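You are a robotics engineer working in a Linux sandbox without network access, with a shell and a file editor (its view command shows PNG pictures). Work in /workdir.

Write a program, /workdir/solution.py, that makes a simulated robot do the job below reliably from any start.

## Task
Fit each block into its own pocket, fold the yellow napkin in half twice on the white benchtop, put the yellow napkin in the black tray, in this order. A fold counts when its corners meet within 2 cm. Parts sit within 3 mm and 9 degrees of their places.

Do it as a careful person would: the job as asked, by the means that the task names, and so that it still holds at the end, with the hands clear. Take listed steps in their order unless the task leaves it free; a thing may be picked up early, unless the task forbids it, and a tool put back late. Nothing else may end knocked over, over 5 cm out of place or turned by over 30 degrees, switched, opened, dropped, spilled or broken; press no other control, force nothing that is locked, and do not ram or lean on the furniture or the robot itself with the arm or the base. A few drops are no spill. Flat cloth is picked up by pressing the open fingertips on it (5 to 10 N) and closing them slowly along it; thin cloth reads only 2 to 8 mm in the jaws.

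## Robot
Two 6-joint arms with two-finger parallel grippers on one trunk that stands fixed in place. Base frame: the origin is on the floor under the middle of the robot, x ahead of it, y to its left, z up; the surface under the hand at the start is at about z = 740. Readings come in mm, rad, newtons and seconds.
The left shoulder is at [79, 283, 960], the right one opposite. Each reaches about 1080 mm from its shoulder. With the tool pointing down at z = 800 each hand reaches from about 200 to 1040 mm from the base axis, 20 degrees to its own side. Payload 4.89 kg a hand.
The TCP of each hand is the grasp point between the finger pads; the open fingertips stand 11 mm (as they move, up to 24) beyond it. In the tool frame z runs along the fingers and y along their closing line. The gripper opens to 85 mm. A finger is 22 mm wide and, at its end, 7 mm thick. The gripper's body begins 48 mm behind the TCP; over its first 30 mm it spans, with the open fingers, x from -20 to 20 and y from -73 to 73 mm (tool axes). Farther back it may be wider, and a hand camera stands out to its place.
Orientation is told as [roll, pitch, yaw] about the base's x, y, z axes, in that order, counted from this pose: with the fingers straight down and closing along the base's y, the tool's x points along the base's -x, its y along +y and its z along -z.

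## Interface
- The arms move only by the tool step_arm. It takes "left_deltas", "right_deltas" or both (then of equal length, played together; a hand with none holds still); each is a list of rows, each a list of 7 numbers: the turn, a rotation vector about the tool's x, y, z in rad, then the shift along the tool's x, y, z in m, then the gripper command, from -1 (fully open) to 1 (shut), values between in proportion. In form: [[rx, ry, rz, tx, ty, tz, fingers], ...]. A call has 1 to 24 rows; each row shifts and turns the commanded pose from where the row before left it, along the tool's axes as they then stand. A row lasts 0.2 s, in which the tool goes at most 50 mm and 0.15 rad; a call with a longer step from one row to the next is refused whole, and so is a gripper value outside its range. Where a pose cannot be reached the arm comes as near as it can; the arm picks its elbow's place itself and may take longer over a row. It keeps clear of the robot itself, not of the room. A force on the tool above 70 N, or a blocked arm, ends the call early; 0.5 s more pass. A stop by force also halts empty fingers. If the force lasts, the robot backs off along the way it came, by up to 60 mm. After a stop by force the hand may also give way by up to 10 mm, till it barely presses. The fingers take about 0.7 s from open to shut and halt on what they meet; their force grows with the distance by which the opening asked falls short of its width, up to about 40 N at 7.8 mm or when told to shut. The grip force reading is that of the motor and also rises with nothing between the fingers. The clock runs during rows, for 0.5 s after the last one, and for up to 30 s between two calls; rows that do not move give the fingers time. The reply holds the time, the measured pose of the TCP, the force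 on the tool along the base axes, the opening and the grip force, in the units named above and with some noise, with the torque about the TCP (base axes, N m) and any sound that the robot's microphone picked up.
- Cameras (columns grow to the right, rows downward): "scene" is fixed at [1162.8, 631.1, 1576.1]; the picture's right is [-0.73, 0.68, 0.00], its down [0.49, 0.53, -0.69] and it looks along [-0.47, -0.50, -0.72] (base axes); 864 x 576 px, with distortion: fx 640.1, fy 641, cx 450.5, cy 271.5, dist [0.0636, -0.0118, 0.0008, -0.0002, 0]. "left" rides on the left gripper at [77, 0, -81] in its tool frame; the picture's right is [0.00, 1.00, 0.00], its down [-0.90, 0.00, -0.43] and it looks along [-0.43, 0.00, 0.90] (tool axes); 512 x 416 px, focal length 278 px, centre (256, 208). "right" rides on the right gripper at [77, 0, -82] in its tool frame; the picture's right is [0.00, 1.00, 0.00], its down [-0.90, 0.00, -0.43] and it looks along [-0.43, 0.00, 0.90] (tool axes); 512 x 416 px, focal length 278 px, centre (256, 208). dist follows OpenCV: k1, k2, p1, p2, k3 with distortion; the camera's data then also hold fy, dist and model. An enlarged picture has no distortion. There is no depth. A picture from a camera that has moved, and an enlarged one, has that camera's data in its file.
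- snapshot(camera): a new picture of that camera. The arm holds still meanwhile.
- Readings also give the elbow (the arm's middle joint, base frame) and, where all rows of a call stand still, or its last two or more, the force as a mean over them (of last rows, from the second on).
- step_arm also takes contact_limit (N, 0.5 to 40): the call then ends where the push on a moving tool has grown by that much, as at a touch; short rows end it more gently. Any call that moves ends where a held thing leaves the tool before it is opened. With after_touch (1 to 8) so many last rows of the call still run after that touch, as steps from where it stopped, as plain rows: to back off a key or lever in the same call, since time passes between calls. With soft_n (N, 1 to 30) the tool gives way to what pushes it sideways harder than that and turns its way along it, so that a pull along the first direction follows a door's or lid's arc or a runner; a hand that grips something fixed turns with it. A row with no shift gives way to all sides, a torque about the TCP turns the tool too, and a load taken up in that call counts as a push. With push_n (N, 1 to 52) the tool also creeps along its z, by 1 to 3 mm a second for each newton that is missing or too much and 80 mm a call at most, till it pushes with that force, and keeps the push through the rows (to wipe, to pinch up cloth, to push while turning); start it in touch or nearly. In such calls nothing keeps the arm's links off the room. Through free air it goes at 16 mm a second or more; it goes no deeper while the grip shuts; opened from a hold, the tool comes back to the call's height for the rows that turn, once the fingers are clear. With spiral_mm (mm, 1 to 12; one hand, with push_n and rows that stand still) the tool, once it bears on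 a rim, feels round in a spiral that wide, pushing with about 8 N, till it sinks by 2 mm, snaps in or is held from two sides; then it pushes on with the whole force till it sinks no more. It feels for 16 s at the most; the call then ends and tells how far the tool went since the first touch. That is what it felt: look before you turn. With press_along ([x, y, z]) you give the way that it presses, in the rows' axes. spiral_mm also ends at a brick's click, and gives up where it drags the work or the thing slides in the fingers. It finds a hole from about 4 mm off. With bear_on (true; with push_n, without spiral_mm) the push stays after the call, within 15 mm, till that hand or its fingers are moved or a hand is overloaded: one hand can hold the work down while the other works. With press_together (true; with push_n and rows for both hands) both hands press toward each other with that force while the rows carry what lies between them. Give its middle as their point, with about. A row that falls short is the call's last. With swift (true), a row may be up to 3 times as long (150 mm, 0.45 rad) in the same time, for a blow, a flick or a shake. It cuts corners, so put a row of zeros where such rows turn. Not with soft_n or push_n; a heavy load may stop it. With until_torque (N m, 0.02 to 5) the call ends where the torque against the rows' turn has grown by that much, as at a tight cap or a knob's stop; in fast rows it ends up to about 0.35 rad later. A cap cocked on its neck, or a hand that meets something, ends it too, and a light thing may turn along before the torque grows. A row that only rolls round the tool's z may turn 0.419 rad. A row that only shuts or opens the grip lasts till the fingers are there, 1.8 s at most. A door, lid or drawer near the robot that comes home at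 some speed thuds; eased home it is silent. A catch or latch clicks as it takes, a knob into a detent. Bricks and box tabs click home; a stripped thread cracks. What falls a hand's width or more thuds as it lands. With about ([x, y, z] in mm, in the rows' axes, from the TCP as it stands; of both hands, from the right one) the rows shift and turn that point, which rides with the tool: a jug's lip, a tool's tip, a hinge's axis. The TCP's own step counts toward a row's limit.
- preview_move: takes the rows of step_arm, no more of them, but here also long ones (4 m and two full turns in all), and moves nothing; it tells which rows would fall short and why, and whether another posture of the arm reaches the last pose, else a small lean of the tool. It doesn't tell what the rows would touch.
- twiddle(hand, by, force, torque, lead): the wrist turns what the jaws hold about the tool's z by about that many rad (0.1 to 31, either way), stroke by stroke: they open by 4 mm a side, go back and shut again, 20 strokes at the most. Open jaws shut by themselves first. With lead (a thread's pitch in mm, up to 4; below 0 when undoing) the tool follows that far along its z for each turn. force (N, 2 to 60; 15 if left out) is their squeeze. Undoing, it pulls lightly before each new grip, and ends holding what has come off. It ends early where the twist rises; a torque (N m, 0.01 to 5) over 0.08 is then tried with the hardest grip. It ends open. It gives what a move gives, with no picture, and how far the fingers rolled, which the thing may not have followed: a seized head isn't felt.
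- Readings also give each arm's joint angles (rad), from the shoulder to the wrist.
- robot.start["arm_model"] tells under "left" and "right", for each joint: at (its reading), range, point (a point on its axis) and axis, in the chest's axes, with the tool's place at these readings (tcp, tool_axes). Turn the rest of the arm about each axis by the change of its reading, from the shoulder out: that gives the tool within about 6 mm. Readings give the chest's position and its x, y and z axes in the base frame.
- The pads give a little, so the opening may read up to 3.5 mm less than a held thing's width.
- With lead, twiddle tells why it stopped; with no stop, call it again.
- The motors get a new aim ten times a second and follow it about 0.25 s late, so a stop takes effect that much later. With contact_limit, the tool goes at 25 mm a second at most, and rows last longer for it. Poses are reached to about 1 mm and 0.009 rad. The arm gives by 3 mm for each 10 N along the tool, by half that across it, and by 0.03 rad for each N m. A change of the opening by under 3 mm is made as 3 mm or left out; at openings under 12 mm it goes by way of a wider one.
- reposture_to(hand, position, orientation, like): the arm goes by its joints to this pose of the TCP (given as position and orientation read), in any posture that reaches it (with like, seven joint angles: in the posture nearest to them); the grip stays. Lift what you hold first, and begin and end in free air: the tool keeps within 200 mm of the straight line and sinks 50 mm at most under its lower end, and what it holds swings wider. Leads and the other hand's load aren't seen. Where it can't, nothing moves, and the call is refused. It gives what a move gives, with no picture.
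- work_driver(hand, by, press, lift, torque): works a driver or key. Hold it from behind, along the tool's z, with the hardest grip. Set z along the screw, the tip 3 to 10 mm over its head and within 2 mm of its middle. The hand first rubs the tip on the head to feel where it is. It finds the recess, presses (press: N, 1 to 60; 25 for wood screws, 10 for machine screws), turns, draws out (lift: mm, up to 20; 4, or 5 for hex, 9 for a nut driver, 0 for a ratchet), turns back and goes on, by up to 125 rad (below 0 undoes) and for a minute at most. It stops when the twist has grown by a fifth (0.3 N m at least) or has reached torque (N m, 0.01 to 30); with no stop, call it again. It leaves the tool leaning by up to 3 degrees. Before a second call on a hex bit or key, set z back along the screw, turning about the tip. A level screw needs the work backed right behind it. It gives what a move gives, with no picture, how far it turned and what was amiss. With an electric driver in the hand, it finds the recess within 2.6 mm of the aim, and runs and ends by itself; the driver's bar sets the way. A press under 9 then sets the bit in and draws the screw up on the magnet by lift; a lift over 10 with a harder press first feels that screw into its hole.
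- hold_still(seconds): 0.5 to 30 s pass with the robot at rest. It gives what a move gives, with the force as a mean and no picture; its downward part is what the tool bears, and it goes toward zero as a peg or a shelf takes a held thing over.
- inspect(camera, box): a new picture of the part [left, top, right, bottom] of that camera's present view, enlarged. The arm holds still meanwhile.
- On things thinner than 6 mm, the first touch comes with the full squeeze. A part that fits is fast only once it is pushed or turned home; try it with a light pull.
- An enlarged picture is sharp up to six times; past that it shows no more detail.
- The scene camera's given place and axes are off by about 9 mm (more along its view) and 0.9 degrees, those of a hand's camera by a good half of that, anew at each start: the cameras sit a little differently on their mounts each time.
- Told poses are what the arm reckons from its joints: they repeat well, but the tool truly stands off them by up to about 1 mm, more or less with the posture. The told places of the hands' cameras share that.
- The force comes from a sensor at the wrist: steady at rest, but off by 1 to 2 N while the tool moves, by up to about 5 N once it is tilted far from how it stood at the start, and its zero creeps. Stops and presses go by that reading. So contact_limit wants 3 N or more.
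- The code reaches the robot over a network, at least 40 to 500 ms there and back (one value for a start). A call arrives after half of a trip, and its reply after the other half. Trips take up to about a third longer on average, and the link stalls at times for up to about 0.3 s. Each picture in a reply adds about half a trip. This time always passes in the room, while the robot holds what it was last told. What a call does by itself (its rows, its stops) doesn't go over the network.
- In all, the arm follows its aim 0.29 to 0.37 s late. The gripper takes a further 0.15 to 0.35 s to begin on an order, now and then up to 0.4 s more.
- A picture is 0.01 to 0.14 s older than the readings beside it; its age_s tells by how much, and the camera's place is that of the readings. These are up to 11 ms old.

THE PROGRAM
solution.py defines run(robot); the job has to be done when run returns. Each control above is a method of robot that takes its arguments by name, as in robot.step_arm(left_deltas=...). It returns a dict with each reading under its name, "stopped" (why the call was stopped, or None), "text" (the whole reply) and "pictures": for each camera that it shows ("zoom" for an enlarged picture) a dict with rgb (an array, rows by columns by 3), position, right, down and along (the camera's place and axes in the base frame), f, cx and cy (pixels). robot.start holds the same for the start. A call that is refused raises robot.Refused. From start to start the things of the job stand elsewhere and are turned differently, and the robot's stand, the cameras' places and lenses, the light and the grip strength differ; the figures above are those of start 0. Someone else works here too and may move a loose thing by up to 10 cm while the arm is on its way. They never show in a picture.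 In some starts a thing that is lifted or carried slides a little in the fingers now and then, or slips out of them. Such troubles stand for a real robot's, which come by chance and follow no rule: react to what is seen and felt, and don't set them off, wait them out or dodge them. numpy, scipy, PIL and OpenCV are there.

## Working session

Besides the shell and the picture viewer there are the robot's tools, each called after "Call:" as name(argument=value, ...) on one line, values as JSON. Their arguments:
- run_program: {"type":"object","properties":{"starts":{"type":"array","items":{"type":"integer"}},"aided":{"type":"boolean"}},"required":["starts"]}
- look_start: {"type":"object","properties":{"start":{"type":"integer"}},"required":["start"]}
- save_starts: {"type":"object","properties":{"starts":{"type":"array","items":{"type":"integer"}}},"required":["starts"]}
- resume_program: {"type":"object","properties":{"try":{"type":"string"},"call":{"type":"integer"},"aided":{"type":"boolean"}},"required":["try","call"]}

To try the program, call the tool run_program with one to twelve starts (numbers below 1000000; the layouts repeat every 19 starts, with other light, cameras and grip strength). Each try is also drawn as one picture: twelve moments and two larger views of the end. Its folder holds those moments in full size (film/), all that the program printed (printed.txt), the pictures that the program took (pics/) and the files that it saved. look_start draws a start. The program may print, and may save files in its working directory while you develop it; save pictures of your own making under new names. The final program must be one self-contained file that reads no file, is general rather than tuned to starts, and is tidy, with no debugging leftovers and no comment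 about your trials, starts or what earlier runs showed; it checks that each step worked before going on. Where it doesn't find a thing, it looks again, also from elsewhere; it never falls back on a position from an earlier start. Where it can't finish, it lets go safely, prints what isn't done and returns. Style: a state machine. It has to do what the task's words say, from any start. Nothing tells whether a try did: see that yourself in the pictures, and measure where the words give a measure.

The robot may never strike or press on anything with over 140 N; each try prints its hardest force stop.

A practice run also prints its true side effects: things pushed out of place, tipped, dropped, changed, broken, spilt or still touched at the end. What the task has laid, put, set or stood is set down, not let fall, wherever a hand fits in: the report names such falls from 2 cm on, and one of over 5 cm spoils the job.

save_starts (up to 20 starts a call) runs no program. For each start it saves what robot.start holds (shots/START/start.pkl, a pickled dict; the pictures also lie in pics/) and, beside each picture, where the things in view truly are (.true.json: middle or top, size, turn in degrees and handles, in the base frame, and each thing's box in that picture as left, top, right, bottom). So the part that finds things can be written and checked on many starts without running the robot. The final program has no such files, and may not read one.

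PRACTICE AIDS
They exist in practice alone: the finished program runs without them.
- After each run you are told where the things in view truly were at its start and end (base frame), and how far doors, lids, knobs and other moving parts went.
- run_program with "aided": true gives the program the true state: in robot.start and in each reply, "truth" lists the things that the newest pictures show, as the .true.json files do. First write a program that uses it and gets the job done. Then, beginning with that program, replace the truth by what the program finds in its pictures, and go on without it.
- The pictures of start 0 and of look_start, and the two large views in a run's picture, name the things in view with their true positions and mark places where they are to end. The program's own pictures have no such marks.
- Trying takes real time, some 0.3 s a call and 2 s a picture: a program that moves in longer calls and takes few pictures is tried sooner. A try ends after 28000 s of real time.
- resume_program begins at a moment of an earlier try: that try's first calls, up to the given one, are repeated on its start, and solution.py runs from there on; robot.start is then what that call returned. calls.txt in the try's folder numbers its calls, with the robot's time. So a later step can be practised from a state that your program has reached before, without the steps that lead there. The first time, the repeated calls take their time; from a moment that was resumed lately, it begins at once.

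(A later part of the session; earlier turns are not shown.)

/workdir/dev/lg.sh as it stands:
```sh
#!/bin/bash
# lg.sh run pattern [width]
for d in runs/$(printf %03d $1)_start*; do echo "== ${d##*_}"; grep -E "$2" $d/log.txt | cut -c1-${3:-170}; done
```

View /workdir/v/a.png

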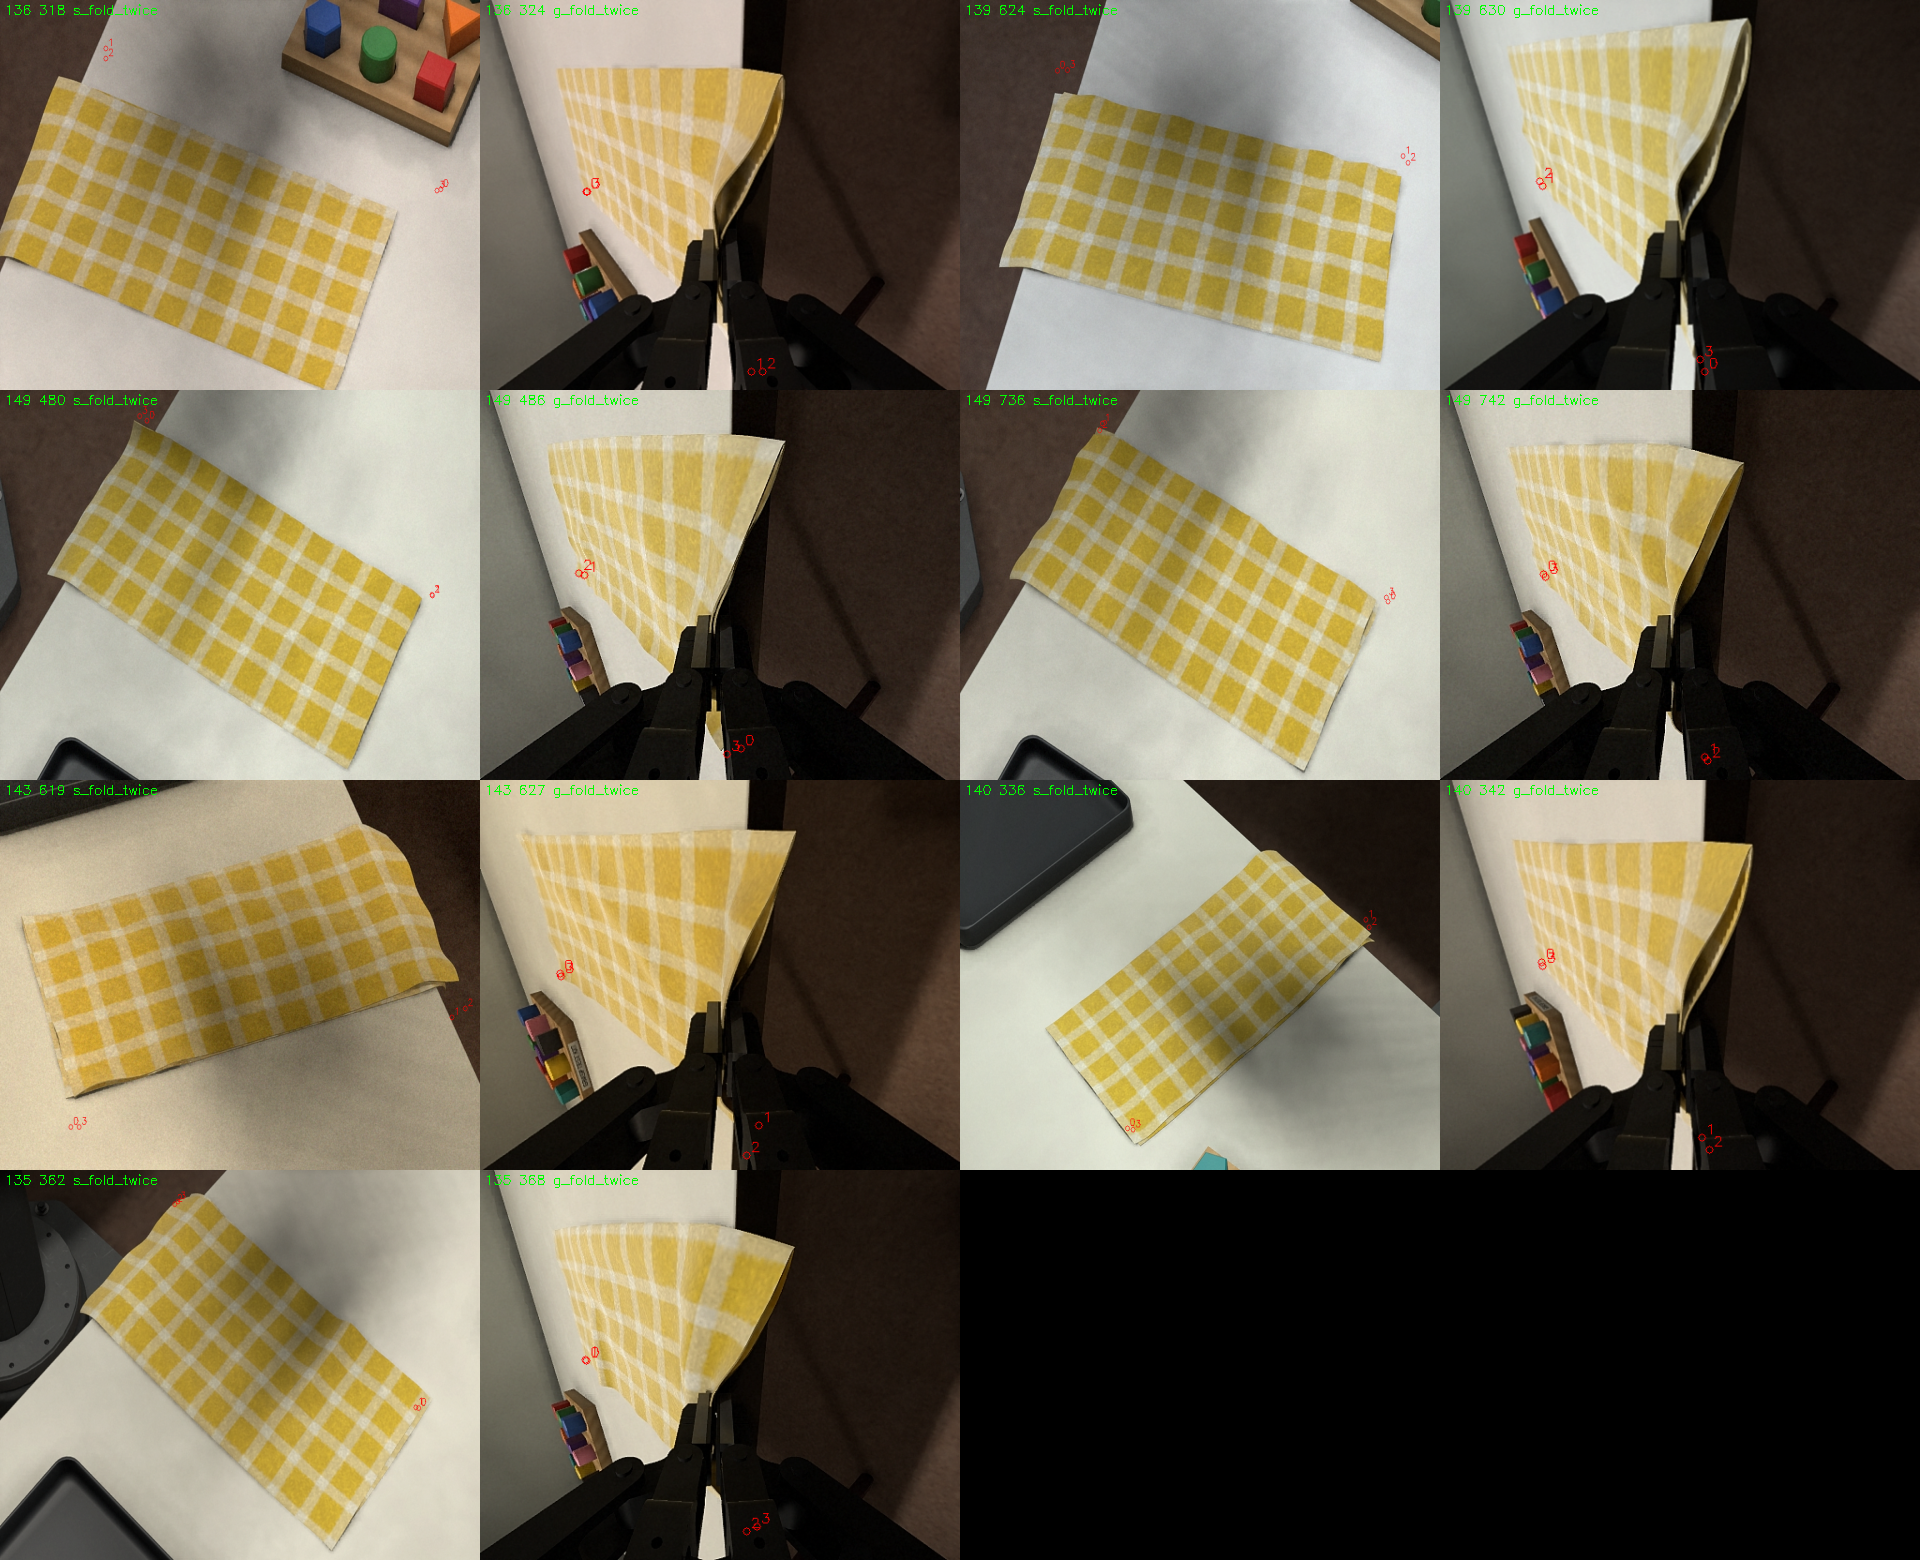

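```bash
cd /workdir && ls runs | grep -E "^0(7[7-9]|8[0-5])" | tr '\n' ' '; ls -t dev/*.py | head -30 | tr '\n' ' '; for r in 079_start15 081_start77 082_start15 083_start15; do echo "## $r"; ls runs/$r | tr '\n' ' '; grep -n "FACES" -B3 -A6 runs/$r/log.txt | grep -E "step_arm|FACES" | head -9 | cut -c1-130; done; python3 dev/sh.py 4 400 77_15,78_15,79_15,80_15,81_76,81_77,82_15,83_15 s_check_q
```

```text
077_start15 078_start15 079_start15 080_start15 081_start76 081_start77 081_start78 081_start81 081_start82 081_start83 081_start84 081_start86 081_start87 081_start89 081_start92 081_start94 082_start15 083_start15 084_start5 084_start8 085_start15 dev/b2.py dev/i2.py dev/hooks.py dev/q8.py dev/i1.py dev/res_109.py dev/res_111.py dev/mkres.py dev/q7.py dev/q6.py dev/q5.py dev/q4.py dev/q3.py dev/pc.py dev/w4.py dev/b1.py dev/w6.py dev/q2.py dev/w5.py dev/lay.py dev/q1.py dev/a8.py dev/a7.py dev/pw.py dev/a4.py dev/pv.py dev/c1.py dev/seq.py dev/w3.py dev/pr.py ## 079_start15
calls.txt film film.png k log.txt pics printed.txt shim.pkl solution.py 36-[24 809s/64]   step_arm 16  r p[537.4, -176.4, 856.6] a[1.558, 0.003, -0.855] f[0.9, -0.2, 0.3] t-0.08 w52.5
37-[25 813s/69]   step_arm 18  r p[573.9, -175.6, 781.9] a[1.565, -0.002, -0.843] f[0.8, -0.3, -0.2] t-0.03 w52.5
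38-[26 816s/74]   step_arm 8  r p[554.2, -175.7, 766.9] a[1.567, -0.004, -0.845] f[0.8, -0.2, 0.4] t-0.09 w1.9
39:[26 816s/74] FACES right 1.9 pitch 0.85
41-[28 819s/85]   step_arm 13  r p[498.5, -173.7, 868.1] a[1.553, 0.005, -0.508] f[0.7, -0.6, -0.4] t-0.01 w1.9
45-[32 824s/96]   step_arm 19  l p[667.9, -118.4, 1162.9] a[-1.58, -0.11, 0.173] f[-0.6, 0.6, 0.8] t-0.12 w84.7
90-[68 904s/197]   step_arm 16  r p[539.7, -183.2, 857.8] a[1.562, -0.0, -0.843] f[1.2, -0.1, 0.2] t-0.09 w52.2
91-[69 908s/203]   step_arm 18  r p[574.2, -184.3, 782.2] a[1.562, -0.003, -0.85] f[0.9, 0.1, -0.4] t0.00 w52.2
92-[70 911s/208]   step_arm 8  r p[555.5, -183.9, 767.3] a[1.558, -0.003, -0.852] f[0.7, -0.0, 0.4] t-0.06 w3.0
## 081_start77
calls.txt film film.png k log.txt pics printed.txt solution.py 467-[325 615s/1092]   step_arm 18  r p[389.3, 102.1, 859.0] a[1.562, -0.007, -0.847] f[-0.7, -0.8, -0.2] t0.10 w52.4
468-[326 619s/1101]   step_arm 17  r p[421.3, 100.0, 782.7] a[1.562, 0.004, -0.853] f[-0.2, -0.5, -0.7] t0.10 w52.4
469-[327 622s/1109]   step_arm 8  r p[402.7, 100.6, 767.5] a[1.562, 0.004, -0.853] f[0.4, -1.0, -0.1] t-0.04 w2.0
470:[327 622s/1109] FACES right 2.0 pitch 0.85
472-[329 625s/1123]   step_arm 12  r p[375.2, 100.3, 868.2] a[1.544, -0.002, -0.489] f[-0.1, -0.3, -1.0] t0.11 w2.0
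473-[330 629s/1136]   step_arm 15  l p[610.8, 111.4, 1170.0] a[-1.575, -0.002, -0.005] f[0.0, -0.5, 1.2] t-0.03 w85.1
475-[332 633s/1151]   step_arm 15  l p[379.4, 539.7, 1050.4] a[0.005, -0.0, 0.005] f[-0.7, 0.8, 0.5] t-0.08 w85.1
476-[333 636s/1165]   step_arm 13  r p[491.4, 105.5, 899.0] a[1.53, -0.002, -0.002] f[-0.7, 0.0, 0.3] t0.12 w2.0
511-[358 695s/1262]   step_arm 18  r p[389.4, 91.8, 856.9] a[1.581, -0.0, -0.848] f[0.0, -1.3, 0.3] t-0.03 w52.1
## 082_start15
calls.txt film film.png k log.txt pics printed.txt shim.pkl solution.py 36-[24 809s/65]   step_arm 16  r p[551.8, -217.5, 857.7] a[1.606, 0.002, -0.852] f[0.7, -0.1, 0.2] t-0.04 w52.5
37-[25 813s/70]   step_arm 17  r p[574.9, -216.8, 782.0] a[1.604, 0.002, -0.853] f[1.3, -0.1, -0.1] t-0.07 w52.5
38-[26 815s/76]   step_arm 8  r p[555.2, -217.0, 767.0] a[1.606, 0.002, -0.852] f[1.0, 0.0, 0.2] t-0.08 w1.9
39:[26 815s/76] FACES right 1.9 pitch 0.85
41-[28 818s/86]   step_arm 9  r p[598.2, -216.3, 814.0] a[1.567, -0.007, -0.098] f[0.0, -0.2, 0.0] t0.03 w1.9
44-[30 821s/97]   step_arm 12  r p[696.3, -214.8, 801.2] a[1.574, 0.002, 0.45] f[-0.8, -0.4, 0.0] t0.13 w1.9
## 083_start15
calls.txt film film.png k log.txt pics printed.txt shim.pkl solution.py 36-[24 809s/72]   step_arm 16  r p[547.4, -207.6, 855.1] a[1.524, 0.007, -0.852] f[0.7, -0.1, 0.3] t-0.06 w52.5
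37-[25 813s/79]   step_arm 17  r p[573.4, -207.6, 781.8] a[1.524, -0.002, -0.846] f[1.0, -0.1, -0.4] t-0.02 w52.5
38-[26 815s/86]   step_arm 8  r p[554.2, -207.0, 768.3] a[1.524, -0.002, -0.846] f[1.0, -0.1, -0.0] t-0.06 w1.9
39:[26 815s/86] FACES right 1.9 pitch 0.85
41-[28 821s/112]   step_arm 24  r p[745.4, -211.7, 819.1] a[1.543, -0.0, 0.447] f[-0.7, -0.3, -0.3] t0.09 w1.9
42-[29 822s/114]   step_arm 1  r p[745.4, -211.6, 819.2] a[1.543, -0.0, 0.445] f[-0.6, -0.2, -0.1] t0.10 w1.9
45-[31 824s/123]   step_arm 6  r p[790.8, -212.4, 831.2] a[1.543, -0.003, 0.457] f[-0.5, -0.4, -0.3] t0.06 w1.9
```

View /workdir/v/a.png

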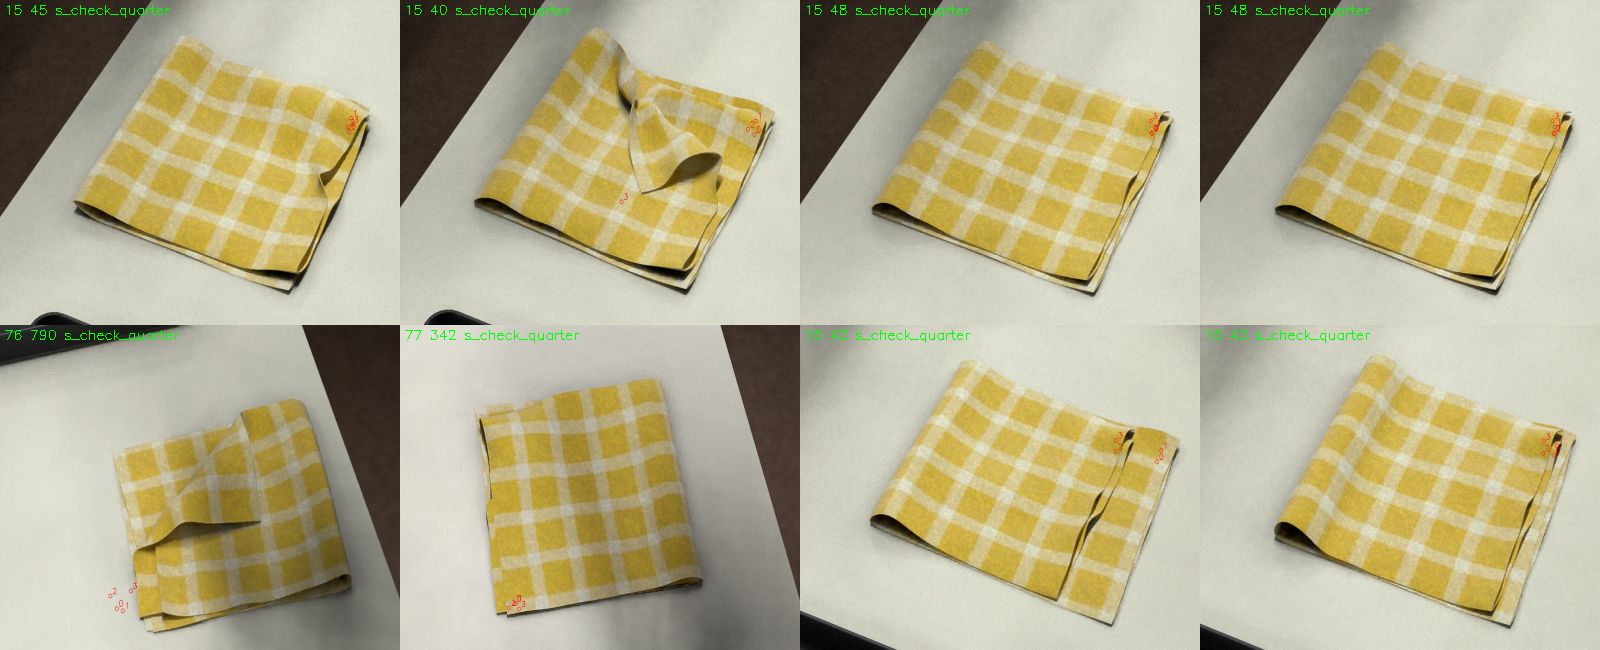

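```bash
cd /workdir && python3 dev/sh.py 5 384 91_140,91_143,91_145,91_149 s_stow,g_stow,s_pat,check_t; dev/lg.sh 91 'GAPS stow|FACES|TRAY' | cut -c1-150 | grep -A8 -E "start(140|143|145|149)"
```

```text
== start140
[341 619s/922] FACES right 2.1 pitch 0.85 [468.0, -90.0]
[370 689s/1050] GAPS stow [6, 10, 12, 5, 18, 21] MAX 22 [[-5, -1, 4], [-10, -3, 3], [8, -4, -9]]
[376 707s/1082] FACES right 12.8 pitch 0.85 [468.0, -46.0]
[403 767s/1196] TRAY [[-101, 99], [-74, -89], [97, -54], [81, 6]] [[-97, 73, 5], [-73, -78, 9], [91, -49, 11], [68, 20, 17]]
== start141
[778 1768s/3120] FACES right 12.5 pitch 0.85 [715.0, -800.0]
== start143
[626 1418s/2354] FACES right 1.9 pitch 0.75 [420.0, -17.0]
[665 1497s/2503] GAPS stow [24, 6, 7, 22, 19, 11] MAX 25 [[-9, -18, 14], [1, 1, 6], [-2, -7, -1]]
[673 1518s/2536] FACES right 3.6 pitch 0.75 [420.0, 28.0]
[697 1582s/2662] TRAY [[-98, 87], [-88, -83], [77, -89], [78, 80]] [[-88, -81, 21], [77, -84, 18], [83, 76, 6], [-86, 86, 5]]
== start145
[407 756s/1136] FACES right 1.9 pitch 0.86 [472.0, -62.0]
[433 813s/1231] GAPS stow [4, 9, 23, 7, 20, 23] MAX 24 [[-3, 0, 3], [-4, 7, 4], [-3, -6, 23]]
[439 830s/1252] FACES right 4.2 pitch 0.85 [472.0, -15.0]
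[466 889s/1360] TRAY [[-85, 85], [-77, -91], [96, -80], [69, 58]] [[-82, 81, 6], [-76, -88, 6], [91, -77, 12], [36, 75, 25]]
[949 1948s/3325] FACES right 1.9 pitch 0.85 [472.0, -60.0]
[975 2006s/3446] GAPS stow [6, 15, 7, 15, 1, 15] MAX 16 [[-4, -4, -2], [4, -3, -15], [-5, -5, -2]]
[981 2022s/3472] FACES right 3.0 pitch 0.85 [472.0, -28.0]
[1008 2081s/3579] TRAY [[-89, 86], [-86, -78], [84, -78], [72, 86]] [[-91, 80, 8], [-88, -78, 5], [80, -73, 10], [76, 87, 5]]
--
== start149
[485 1004s/1604] FACES right 2.1 pitch 0.85 [568.0, -64.0]
[511 1065s/1717] GAPS stow [31, 14, 40, 23, 45, 49] MAX 50 [[22, 3, -22], [1, 8, -12], [31, -21, 15]]
[517 1082s/1749] FACES right 3.5 pitch 0.85 [568.0, -25.0]
[541 1141s/1885] TRAY [[-87, 81], [-73, -84], [100, -70], [68, 83]] [[-80, 82, 9], [-74, -79, 5], [94, -66, 10], [73, 87, 5]]
[741 1614s/2832] FACES right 2.1 pitch 0.85 [568.0, -71.0]
[764 1670s/2936] GAPS stow [18, 21, 4, 19, 16, 23] MAX 23 [[-15, -8, 7], [-10, 8, 17], [-1, -4, -1]]
[770 1688s/2964] FACES right 5.2 pitch 0.85 [568.0, -31.0]
[794 1748s/3097] TRAY [[-96, 83], [-74, -98], [97, -64], [47, 81]] [[-89, 80, 5], [-75, -85, 21], [90, -64, 9], [39, 84, 5]]
```

View /workdir/v/a.png

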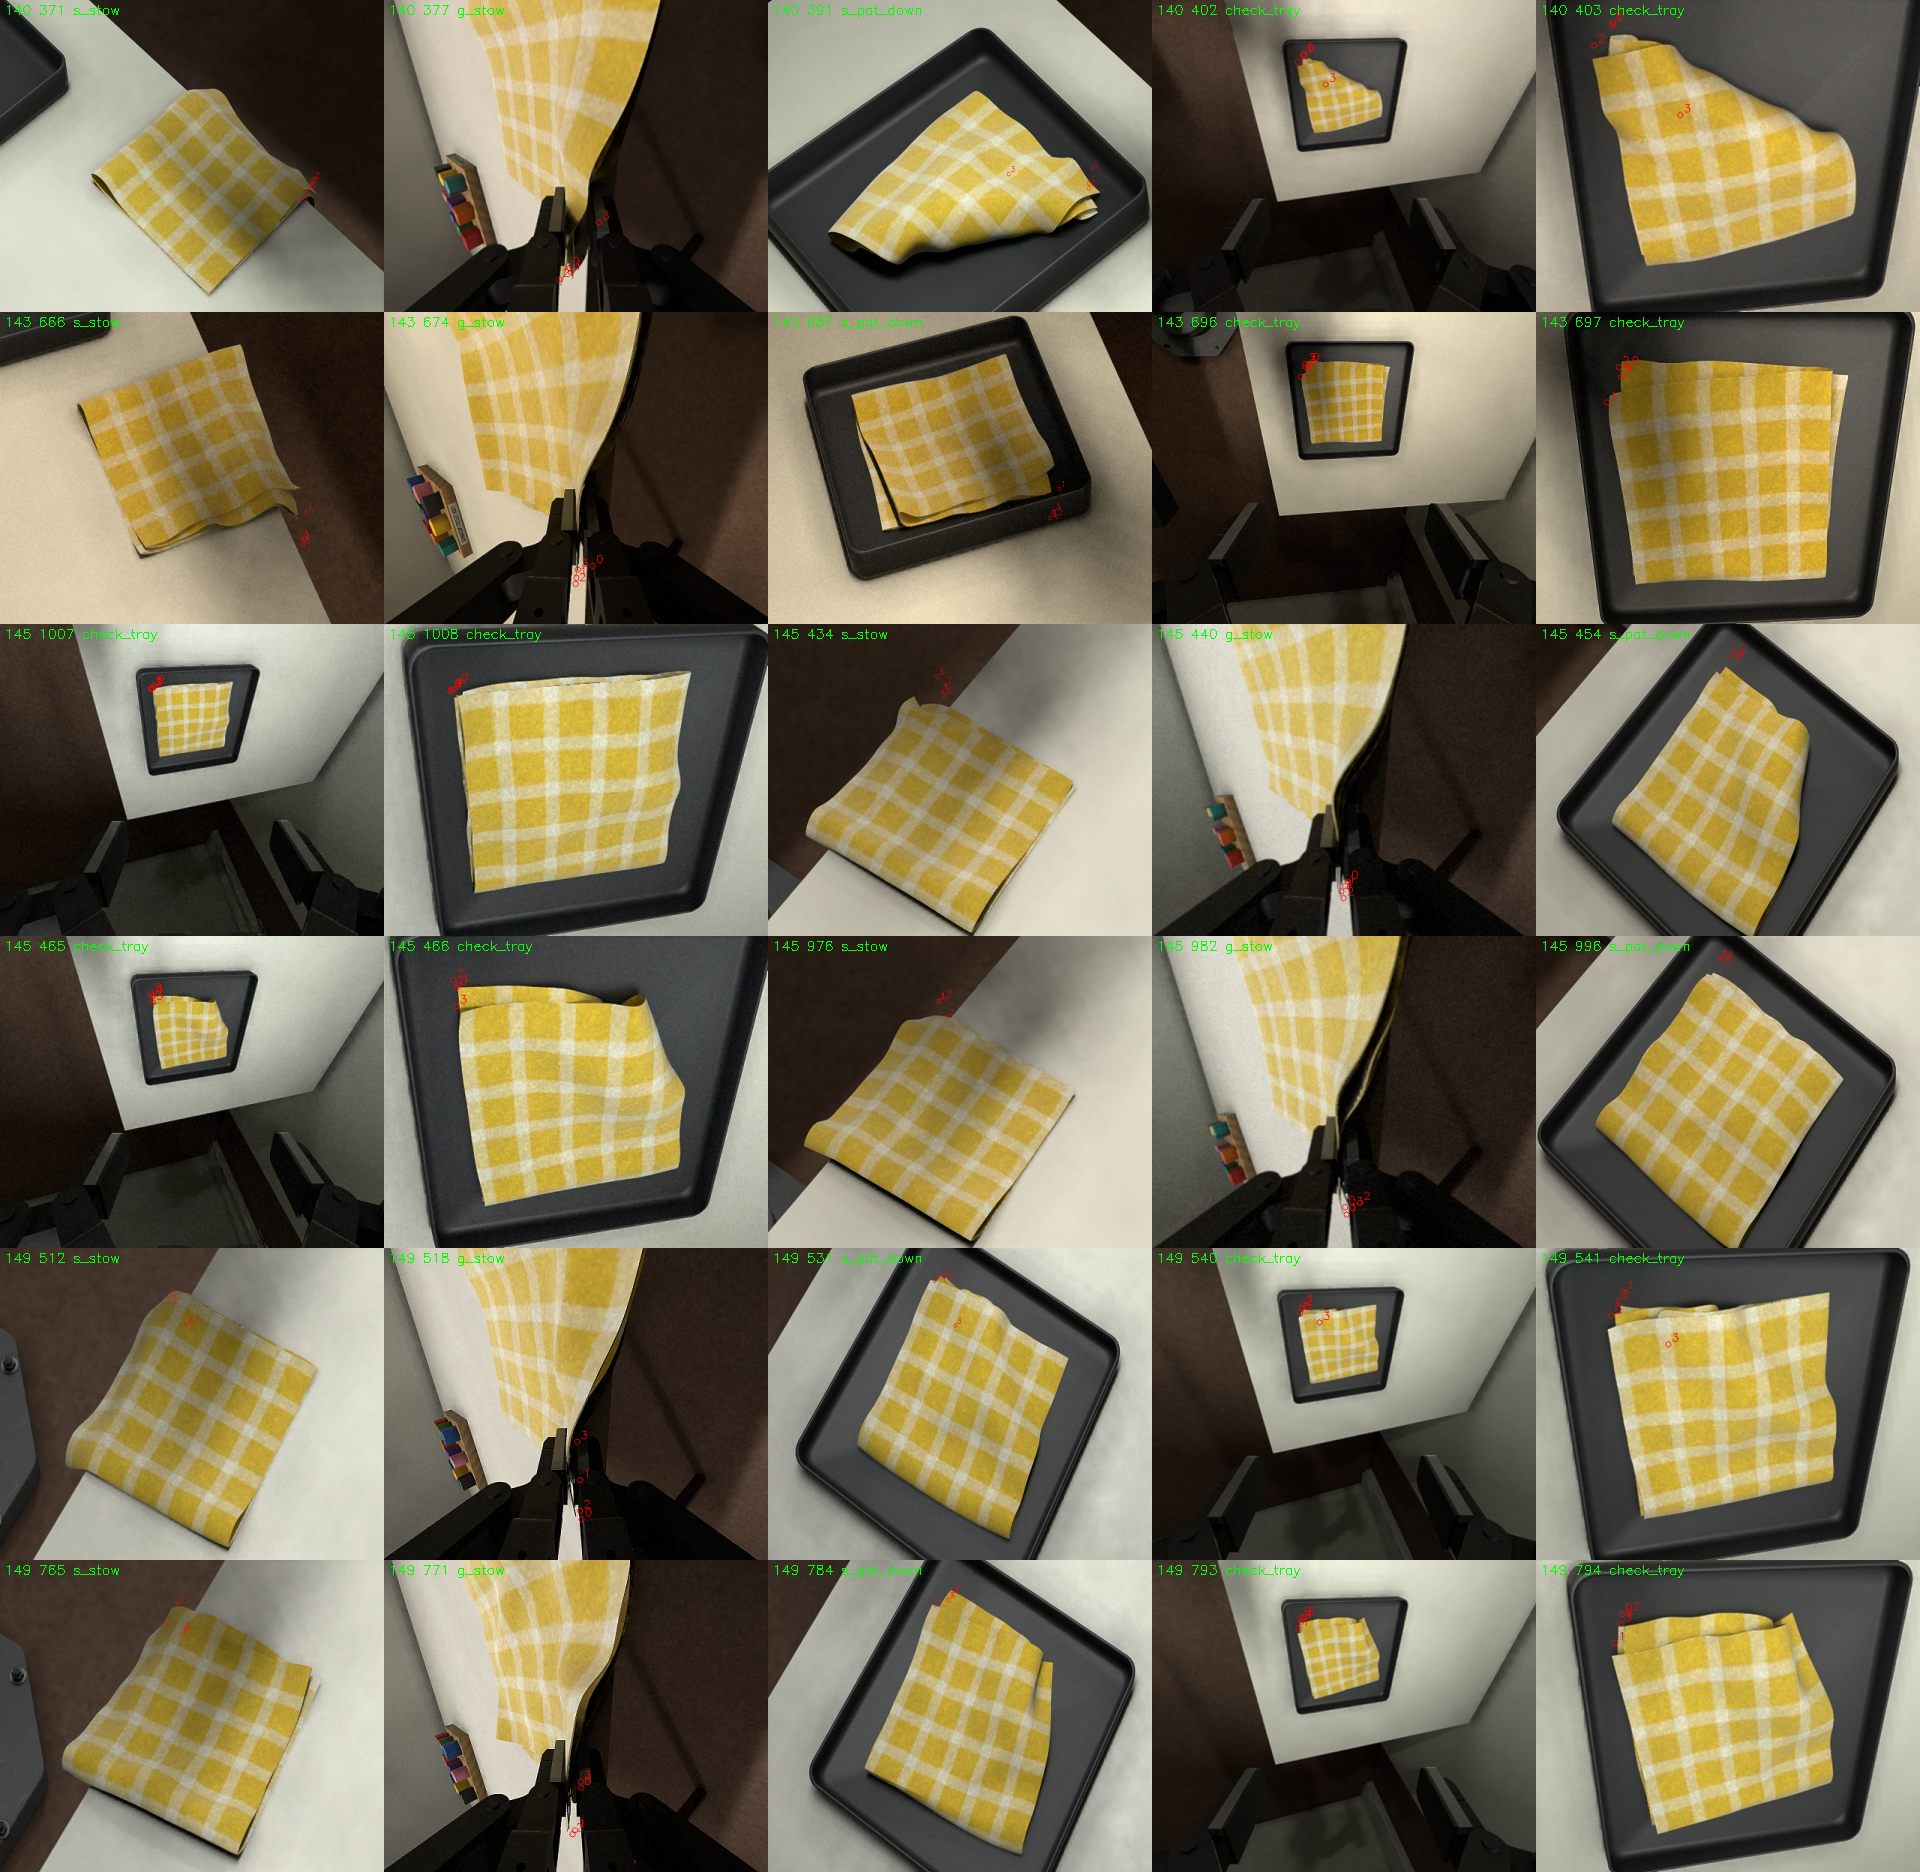

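```bash
cd /workdir && sed -n '/^\[4[0-9] /,/^\[90 /p' runs/091_start133/log.txt | cut -c1-200 | grep -v " pic " | head -70; cat src/p2_parts.py
```

```text
[40 76s/75]   step_arm 11  l p[935.0, 164.2, 847.2] a[0.234, -0.176, 0.0] f[-0.1, -0.1, 0.0] t-0.02 w28.1
[41 76s/77] HOLD square CHANGED now-exp [-0.1, 0.06, -2.1] [-0.0, 0.0, -0.0] true-exp [-0.19, 0.28, -2.6] 1
[42 78s/79]   step_arm 3  l p[935.5, 164.8, 816.9] a[0.234, -0.176, 0.0] f[-0.3, -0.5, 0.2] t-0.08 w28.1
[43 81s/81]   step_arm 12 {'contact_limit': 4} l p[935.4, 164.7, 805.0] a[0.245, -0.182, -0.007] f[-0.2, 0.2, -0.7] t0.02 w28.1 stopped in row 8 (left hand): the force on the tool changed by as much a
[44 83s/83]   step_arm 5 {'press_along': [0.1809969014405816, 0.006884329441007551, 0.9834595709418136], 'push_n': 6} l p[935.0, 164.6, 794.6] a[0.244, -0.182, -0.005] f[-0.4, -0.1, 1.0] t-0.06 w28.1
[45 85s/85]   step_arm 2  l p[935.0, 164.6, 794.7] a[0.244, -0.181, -0.007] f[-0.3, -0.0, 0.2] t0.02 w34.7
[46 87s/87]   step_arm 6  l p[935.2, 164.6, 857.8] a[0.244, -0.181, -0.007] f[-0.3, -0.2, -0.6] t-0.03 w34.7
[47 87s/87] STATE choose_block square
[47 87s/87] GRIP triangular pocket w 31.5 cost 1.32 [-60.0, -0.0, 0.0]
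[47 87s/87] STATE take_block triangular
[48 92s/91]   step_arm 12  l p[675.9, 456.8, 865.9] a[0.461, -0.004, 0.003] f[0.2, -0.1, 0.0] t-0.04 w49.9
[49 92s/92] TRACK triangular 0.55 ok true-last [-1.19, -0.54, 0.0] true-seen [-1.1, -0.4, 0.0]
[50 94s/93]   step_arm 2  l p[675.3, 456.9, 816.0] a[0.44, 0.003, 0.0] f[0.1, -0.1, 0.3] t-0.02 w49.9
[51 96s/94]   step_arm 7 {'contact_limit': 5} l p[675.1, 456.1, 785.0] a[0.441, 0.003, 0.0] f[0.0, 0.0, 0.8] t-0.02 w49.9
[52 96s/95] TRACK triangular 0.3 ok true-last [-1.1, -0.4, 0.0] true-seen [-1.3, -0.46, 0.0]
[53 98s/97]   step_arm 2  l p[675.2, 456.0, 785.2] a[0.441, 0.002, 0.0] f[0.1, 0.4, 0.4] t0.02 w31.5
[54 100s/99]   step_arm 5  l p[675.2, 455.9, 846.7] a[0.441, 0.002, 0.0] f[0.1, 0.2, -0.7] t0.01 w31.5
[55 100s/100] HOLD triangular kept now-exp [0.0, 0.0, 0.0] [0.0, 0.0, 0.0] true-exp [-1.3, 0.05, -0.5] 0
[55 100s/100] STATE fit_block triangular
[56 103s/102]   step_arm 12  l p[759.6, 373.1, 846.9] a[0.368, -0.0, 0.002] f[0.0, 0.1, 0.0] t0.01 w0.0 stopped in row 5 (left hand): the held thing left the tool; the commanded pose is now the measur
[56 103s/102] PRINT FIT_BLOCK: the left hand ended 229 mm short (stopped in row 5 (left hand): the held thing left the tool; the commanded pose is now the measured one)
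[56 103s/102] STATE find_blocks triangular
[57 106s/104]   step_arm 11  l p[830.0, 210.9, 1137.9] a[0.003, -0.096, -0.007] f[-0.6, -0.2, 0.8] t0.02 w84.9
[59 110s/108]   step_arm 7  l p[771.4, 216.2, 970.1] a[-0.1, -0.003, -0.002] f[0.2, 0.0, -0.4] t-0.01 w84.9
[61 114s/111]   step_arm 12  l p[825.8, 117.7, 970.1] a[1.103, -0.002, -0.003] f[-0.2, 0.3, 0.2] t0.04 w84.9
[63 117s/115]   step_arm 11  l p[637.5, 389.7, 1009.8] a[0.003, -0.0, 0.002] f[-0.5, 0.5, 0.1] t-0.02 w84.9
[64 117s/117] FOUND 1 {'oblo': 0.9, 'roun': 0.5, 'oval': 1.2, 'half': 1.1, 'tria': 7.2, 'hexa': 1.4, 'pent': 1.2, 'trap': 1.0}
[64 117s/117] STATE choose_block triangular
[64 117s/118] GRIP triangular STAGE w 36.37 cost 23.96 [-30.0, 55.0, 0.0]
[64 117s/118] STATE take_block triangular
[65 125s/122]   step_arm 19  l p[632.2, 376.8, 831.9] a[-2.114, -0.612, 0.002] f[1.3, -0.4, 2.3] t0.19 w54.7
[66 125s/124] TRACK triangular 0.55 ok true-last [0.47, -6.74, -2.5] true-seen [-0.78, -8.37, -2.5]
[67 127s/125]   step_arm 2  l p[619.8, 355.8, 791.5] a[-2.114, -0.612, 0.002] f[1.4, -0.1, 1.9] t0.16 w54.7
[68 129s/127]   step_arm 7 {'contact_limit': 5} l p[610.9, 340.2, 765.4] a[-2.105, -0.615, 0.0] f[1.6, -0.2, 2.2] t0.21 w54.7
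[69 129s/128] TRACK triangular 0.3 ok true-last [-0.78, -8.37, -2.5] true-seen [-1.28, -8.97, -2.5]
[70 132s/130]   step_arm 2  l p[610.9, 340.6, 767.1] a[-2.103, -0.615, 0.0] f[1.2, -0.1, 3.8] t0.21 w32.9
[71 133s/132]   step_arm 5  l p[610.4, 340.3, 833.5] a[-2.103, -0.612, 0.0] f[0.9, -0.3, 1.2] t0.13 w0.0 stopped in row 4 (left hand): the held thing left the tool; the commanded pose is now the measu
[71 133s/132] PRINT TAKE_BLOCK: the left hand ended 6 mm short (stopped in row 4 (left hand): the held thing left the tool; the commanded pose is now the measured one)
[71 133s/132] STATE find_blocks triangular
[72 138s/135]   step_arm 19  l p[830.6, 210.3, 1137.9] a[0.003, -0.103, -0.012] f[-0.5, 0.0, 0.3] t0.01 w85.1
[74 141s/138]   step_arm 7  l p[770.4, 217.9, 970.3] a[-0.1, 0.004, 0.002] f[0.1, 0.3, -0.1] t0.05 w85.1
[76 146s/142]   step_arm 12  l p[825.0, 117.1, 970.0] a[1.106, 0.002, 0.003] f[-0.2, 0.2, -0.0] t0.04 w85.1
[78 150s/145]   step_arm 11  l p[638.2, 390.2, 1009.1] a[-0.002, -0.003, 0.002] f[-0.5, 0.2, -0.1] t-0.02 w85.1
[79 150s/147] FOUND 1 {'oblo': 1.2, 'roun': 0.9, 'oval': 1.5, 'half': 1.5, 'tria': 7.2, 'hexa': 2.1, 'pent': 1.9, 'trap': 1.2}
[79 150s/147] STATE choose_block triangular
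[79 150s/148] GRIP triangular STAGE w 36.37 cost 23.83 [-30.0, 55.0, 0.0]
[79 150s/148] STATE take_block triangular
[80 157s/153]   step_arm 19  l p[628.0, 373.5, 830.9] a[-2.07, -0.611, 0.004] f[1.2, -0.4, 2.2] t0.17 w54.1
[81 157s/154] TRACK triangular 0.55 ok true-last [0.48, -6.74, -2.5] true-seen [-0.5, -8.55, -2.5]
[82 159s/155]   step_arm 2  l p[616.0, 351.5, 791.6] a[-2.068, -0.613, -0.002] f[1.5, -0.5, 2.1] t0.22 w54.1
[83 162s/156]   step_arm 7 {'contact_limit': 5} l p[607.0, 335.9, 765.9] a[-2.068, -0.613, -0.002] f[1.5, -0.3, 1.8] t0.20 w54.1
[84 162s/157] TRACK triangular 0.3 ok true-last [-0.5, -8.55, -2.5] true-seen [-0.82, -8.84, -2.5]
[85 164s/159]   step_arm 2  l p[607.1, 336.1, 767.0] a[-2.068, -0.614, 0.0] f[1.2, -0.3, 5.0] t0.22 w32.9
[86 166s/160]   step_arm 5  l p[606.2, 335.5, 830.9] a[-2.068, -0.611, 0.0] f[1.0, -0.6, 1.4] t0.18 w0.0 stopped in row 4 (left hand): the held thing left the tool; the commanded pose is now the measu
[86 166s/160] PRINT TAKE_BLOCK: the left hand ended 9 mm short (stopped in row 4 (left hand): the held thing left the tool; the commanded pose is now the measured one)
[86 166s/160] STATE find_blocks triangular
[87 170s/163]   step_arm 19  l p[830.6, 210.9, 1137.8] a[0.005, -0.1, -0.011] f[-0.7, -0.2, 0.4] t0.01 w84.9
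[89 174s/166]   step_arm 7  l p[770.5, 217.3, 970.4] a[-0.099, -0.0, 0.0] f[0.4, 0.2, -0.3] t0.05 w84.9
# ---------------------------------------------------------------- the blocks and their board

BLOCK_HEIGHT = 42.0
BLOCK_CHAMFER = 1.3
BOARD_HALF = 84.0
BOARD_HEIGHT = 20.0
POCKET_PITCH = 56.0
POCKET_DEPTH = 13.0
POCKET_PLAY = 0.75


def ring(a, b, corners, phase=0.0):
    t = phase + np.arange(corners) * 2 * np.pi / corners
    return np.column_stack([a * np.cos(t), b * np.sin(t)])


def quad(bottom, top, half_height):
    return np.array([[bottom, -half_height], [top, half_height], [-top, half_height], [-bottom, -half_height]],
                    float)


def grown(polygon, by):
    normals = -left_of(unit(np.roll(polygon, -1, 0) - polygon))
    before = np.roll(normals, 1, 0)
    return polygon + by * (normals + before) / (1 + (normals * before).sum(1))[:, None]


def prism(polygon, low, high):
    return np.vstack([at_height(polygon, low), at_height(polygon, high)])


class Shape:
    """A block: its section, its pocket's cell, how many ways it fits, the closing lines (degrees) along
    which the jaws square it up, those along which they only hold it, and its hue (degrees) and least
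    saturation. Its frame is at mid-height."""

    def __init__(self, name, section, cell, ways, lines, spare_lines, colour):
        self.name, self.section, self.ways, self.colour = name, section, ways, colour
        self.cell = POCKET_PITCH * np.array(cell, float)
        self.lines = [(np.radians(line + flip), line in lines) for line in (*lines, *spare_lines) for flip in (0, 180)]
        self.rim = grown(section, POCKET_PLAY) + self.cell
        end = BLOCK_HEIGHT / 2
        self.corners = np.vstack([prism(section, BLOCK_CHAMFER - end, end - BLOCK_CHAMFER),
                                  prism(grown(section, -BLOCK_CHAMFER), -end, end)])

    def seat(self, board, way=0):
        """The block's frame in its pocket; the board's frame is at the middle of its top."""
        return board @ Frame(at_height(self.cell, BLOCK_HEIGHT / 2 - POCKET_DEPTH),
                             turn(2 * np.pi * way / self.ways))

    def rests(self):
        """The block's frames at rest on a level at z = 0: standing, then lying on each kind of side."""
        frames = [Frame(UP * BLOCK_HEIGHT / 2)]
        count = len(self.section)
        for k in range(count // self.ways):
            a, b = self.section[k], self.section[(k + 1) % count]
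            along = unit(b - a)
            if a @ along < 0 < b @ along:
                inward = left_of(along)
                frames.append(Frame(-UP * (a @ inward), [[*along, 0], [0, 0, -1], [*inward, 0]]))
        return frames


SHAPES = [
    Shape("oblong", quad(19, 19, 9), (0, 0), 2, (0, 90), (), (-95, 0.12)),
    Shape("round", ring(16.5, 16.5, 16), (0, 1), 16, np.arange(11.25, 180, 22.5), (), (125, 0.12)),
    Shape("oval", ring(20, 12, 16), (0, -1), 2, (90,), (0,), (49, 0.25)),
    Shape("half-round", ring(20, 20, 16)[:9] - (0, 9), (1, 0), 1, (90,), (0,), (-25, 0.11)),
    Shape("triangular", ring(21, 21, 3, np.pi / 2), (-1, 0), 3, (30, 90, 150), (), (22, 0.36)),
    Shape("square", quad(14, 14, 14), (-1, 1), 4, (0, 90), (), (2, 0.27)),
    Shape("hexagonal", ring(18, 18, 6), (1, 1), 6, (30, 90, 150), (), (-137, 0.14)),
    Shape("pentagonal", ring(18, 18, 5, np.pi / 2), (-1, -1), 5, (18, 54, 90, 126, 162), (), (180, 0.13)),
    Shape("trapezoid", quad(19, 9, 11), (1, -1), 1, (90,), (0,), None),
]
BOARD_OUTLINE = quad(BOARD_HALF, BOARD_HALF, BOARD_HALF)
BOARD_CORNERS = prism(BOARD_OUTLINE, -BOARD_HEIGHT, 0)
```

```bash
cd /workdir && sed -n '/^\[11[0-9] /,/^\[153 /p' runs/091_start146/log.txt | cut -c1-200 | grep -v " pic " | head -60; python3 dev/sh.py 5 384 91_146 117,118,124,125,126,127,130,133,148,151; cp v/a.png v/b.png;  python3 dev/sh.py 5 384 91_133 54,60,61,62,63,66,69,81,84,96; python3 -c "
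import cv2,numpy as np; cv2.imwrite('v/a.png',np.vstack([cv2.imread('v/b.png'),cv2.imread('v/a.png')]))"
```

```text
[110 174s/175]   step_arm 6  l p[714.9, 231.3, 857.3] a[-2.035, 0.004, 0.003] f[0.0, -0.1, -0.2] t0.00 w24.8
[111 174s/176] STATE choose_block oblong
[111 174s/176] GRIP triangular pocket w 31.5 cost 3.67 [-120.0, -0.0, 0.0]
[111 174s/176] STATE take_block triangular
[112 177s/178]   step_arm 11  l p[577.6, 553.2, 864.1] a[-2.035, -0.0, -0.002] f[-0.1, 0.0, 0.2] t-0.02 w49.6
[113 177s/179] TRACK triangular 0.55 ok true-last [-0.55, -1.22, 0.0] true-seen [-0.37, -0.19, 0.0]
[114 179s/180]   step_arm 2  l p[578.0, 551.1, 816.1] a[-2.028, -0.006, 0.002] f[-0.1, 0.2, 0.2] t-0.03 w49.6
[115 181s/182]   step_arm 7 {'contact_limit': 5} l p[577.5, 551.8, 783.8] a[-2.039, 0.003, 0.001] f[0.1, 0.2, 0.3] t-0.01 w49.6
[116 181s/183] TRACK triangular 0.3 ok true-last [-0.37, -0.19, 0.0] true-seen [-0.34, 0.24, 0.0]
[117 183s/185]   step_arm 2  l p[577.5, 551.8, 783.7] a[-2.037, 0.003, 0.001] f[0.1, 0.1, 0.5] t-0.01 w31.6
[118 185s/187]   step_arm 5  l p[577.8, 551.8, 845.9] a[-2.037, 0.003, 0.001] f[0.0, 0.3, -0.6] t-0.03 w31.6
[119 185s/187] HOLD triangular kept now-exp [0.0, 0.0, 0.0] [0.0, 0.0, 0.0] true-exp [-0.67, -1.35, -0.19] 0
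[119 185s/187] STATE fit_block triangular
[120 188s/190]   step_arm 13  l p[636.8, 367.2, 845.4] a[-1.508, 0.001, -0.005] f[-0.1, 0.4, 0.1] t-0.01 w0.0 stopped in row 7 (left hand): the held thing left the tool; the commanded pose is now the 
[120 188s/190] PRINT FIT_BLOCK: the left hand ended 192 mm short (stopped in row 7 (left hand): the held thing left the tool; the commanded pose is now the measured one)
[120 188s/190] STATE find_blocks triangular
[121 191s/193]   step_arm 14  l p[714.4, 231.3, 1139.3] a[-0.002, -0.003, 0.004] f[-0.4, 0.1, 0.5] t0.04 w85.2
[123 194s/196]   step_arm 8  l p[615.3, 239.4, 970.9] a[-0.077, 0.005, -0.004] f[0.0, 0.2, -0.2] t0.03 w85.2
[125 198s/201]   step_arm 12  l p[671.0, 140.8, 970.0] a[1.113, -0.002, -0.002] f[-0.1, 0.2, 0.1] t0.05 w85.2
[127 201s/205]   step_arm 11  l p[441.6, 389.6, 1010.0] a[0.0, 0.002, 0.0] f[-0.6, 0.9, 0.0] t0.05 w85.2
[128 201s/206] FOUND 5 {'roun': 0.7, 'tria': 8.6, 'squa': 1.0, 'hexa': 1.0}
[128 201s/206] STATE choose_block triangular
[128 201s/206] GRIP triangular STAGE w 36.37 cost 24.68 [-30.0, 60.0, 0.0]
[128 201s/206] STATE take_block triangular
[129 207s/211]   step_arm 18  l p[665.3, 415.8, 835.2] a[1.89, -0.52, -0.002] f[-0.5, 2.1, 1.6] t-0.01 w54.4
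[130 207s/213] TRACK triangular 0.55 ok true-last [-3.36, -7.55, -2.5] true-seen [-2.93, -6.65, -2.5]
[131 208s/214]   step_arm 2  l p[657.4, 436.4, 793.8] a[1.89, -0.52, -0.002] f[-0.1, 2.2, 1.8] t-0.10 w54.4
[132 210s/216]   step_arm 7 {'contact_limit': 5} l p[652.2, 451.4, 765.8] a[1.887, -0.527, 0.005] f[0.1, 2.3, 1.9] t-0.12 w54.4
[133 210s/217] TRACK triangular 0.3 ok true-last [-2.93, -6.65, -2.5] true-seen [-2.61, -7.31, -2.5]
[134 213s/219]   step_arm 2  l p[653.2, 451.0, 769.2] a[1.89, -0.532, 0.0] f[-1.7, 2.2, 7.7] t-0.19 w30.0
[134 213s/219] PRINT TAKE_BLOCK: the jaws read 30 mm on the triangular block
[135 214s/220]   step_arm 6  l p[646.3, 446.2, 826.8] a[1.889, -0.529, 0.0] f[-0.3, 2.5, 1.1] t-0.08 w0.0 stopped in row 3 (left hand): the held thing left the tool; the commanded pose is now the meas
[136 219s/224]   step_arm 19 {'contact_limit': 4} l p[614.7, 411.7, 766.2] a[1.889, -0.53, 0.002] f[-0.3, 1.4, 2.4] t-0.11 w0.0 stopped in row 18 (left hand): the force on the tool changed by as much 
[137 220s/226]   step_arm 2  l p[614.7, 412.0, 766.5] a[1.889, -0.53, 0.002] f[-0.0, 2.1, 1.5] t-0.07 w43.2
[138 222s/228]   step_arm 6  l p[614.7, 411.7, 831.7] a[1.889, -0.529, 0.002] f[-0.1, 2.2, 1.1] t-0.10 w43.2
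[138 222s/228] STATE find_blocks triangular
[139 227s/231]   step_arm 18  l p[713.8, 230.4, 1138.2] a[0.0, -0.005, 0.003] f[-0.3, 0.1, 0.2] t0.06 w84.8
[141 230s/234]   step_arm 8  l p[615.4, 240.7, 971.3] a[-0.082, 0.003, 0.002] f[0.1, 0.3, -0.3] t0.02 w84.8
[143 233s/238]   step_arm 12  l p[671.1, 141.4, 970.3] a[1.114, 0.003, 0.0] f[0.1, 0.3, 0.1] t0.04 w84.8
[145 237s/241]   step_arm 11  l p[440.8, 389.1, 1010.0] a[0.005, 0.003, 0.002] f[-0.7, 0.8, -0.1] t-0.01 w84.8
[146 237s/242] FOUND 5 {'roun': 0.6, 'tria': 8.0, 'squa': 0.9, 'hexa': 1.0}
[146 237s/242] STATE choose_block triangular
[146 237s/242] GRIP triangular STAGE w 36.37 cost 24.66 [-30.0, 60.0, 0.0]
[146 237s/242] STATE take_block triangular
[147 242s/246]   step_arm 17  l p[665.9, 414.6, 835.4] a[1.889, -0.52, 0.0] f[-0.2, 1.9, 1.4] t-0.05 w54.8
[148 242s/246] TRACK triangular 0.55 ok true-last [-2.72, -7.08, -2.5] true-seen [-2.45, -6.32, -2.5]
[149 244s/247]   step_arm 2  l p[657.0, 437.7, 793.9] a[1.889, -0.52, 0.0] f[-0.3, 2.2, 1.7] t-0.05 w54.8
[150 246s/249]   step_arm 7 {'contact_limit': 5} l p[652.1, 452.4, 765.4] a[1.901, -0.525, -0.007] f[-0.2, 1.9, 1.8] t-0.06 w54.8
[151 246s/250] TRACK triangular 0.3 ok true-last [-2.45, -6.32, -2.5] true-seen [-1.93, -7.28, -2.5]
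[152 248s/251]   step_arm 2  l p[652.1, 452.0, 768.9] a[1.901, -0.529, -0.007] f[-1.4, 1.7, 5.6] t-0.11 w30.4
[152 248s/251] PRINT TAKE_BLOCK: the jaws read 30 mm on the triangular block
[153 249s/252]   step_arm 6  l p[630.6, 429.7, 827.3] a[1.901, -0.529, -0.009] f[-0.1, 2.5, 1.0] t-0.11 w0.0 stopped in row 4 (left hand): the held thing left the tool; the commanded pose is now the m
```

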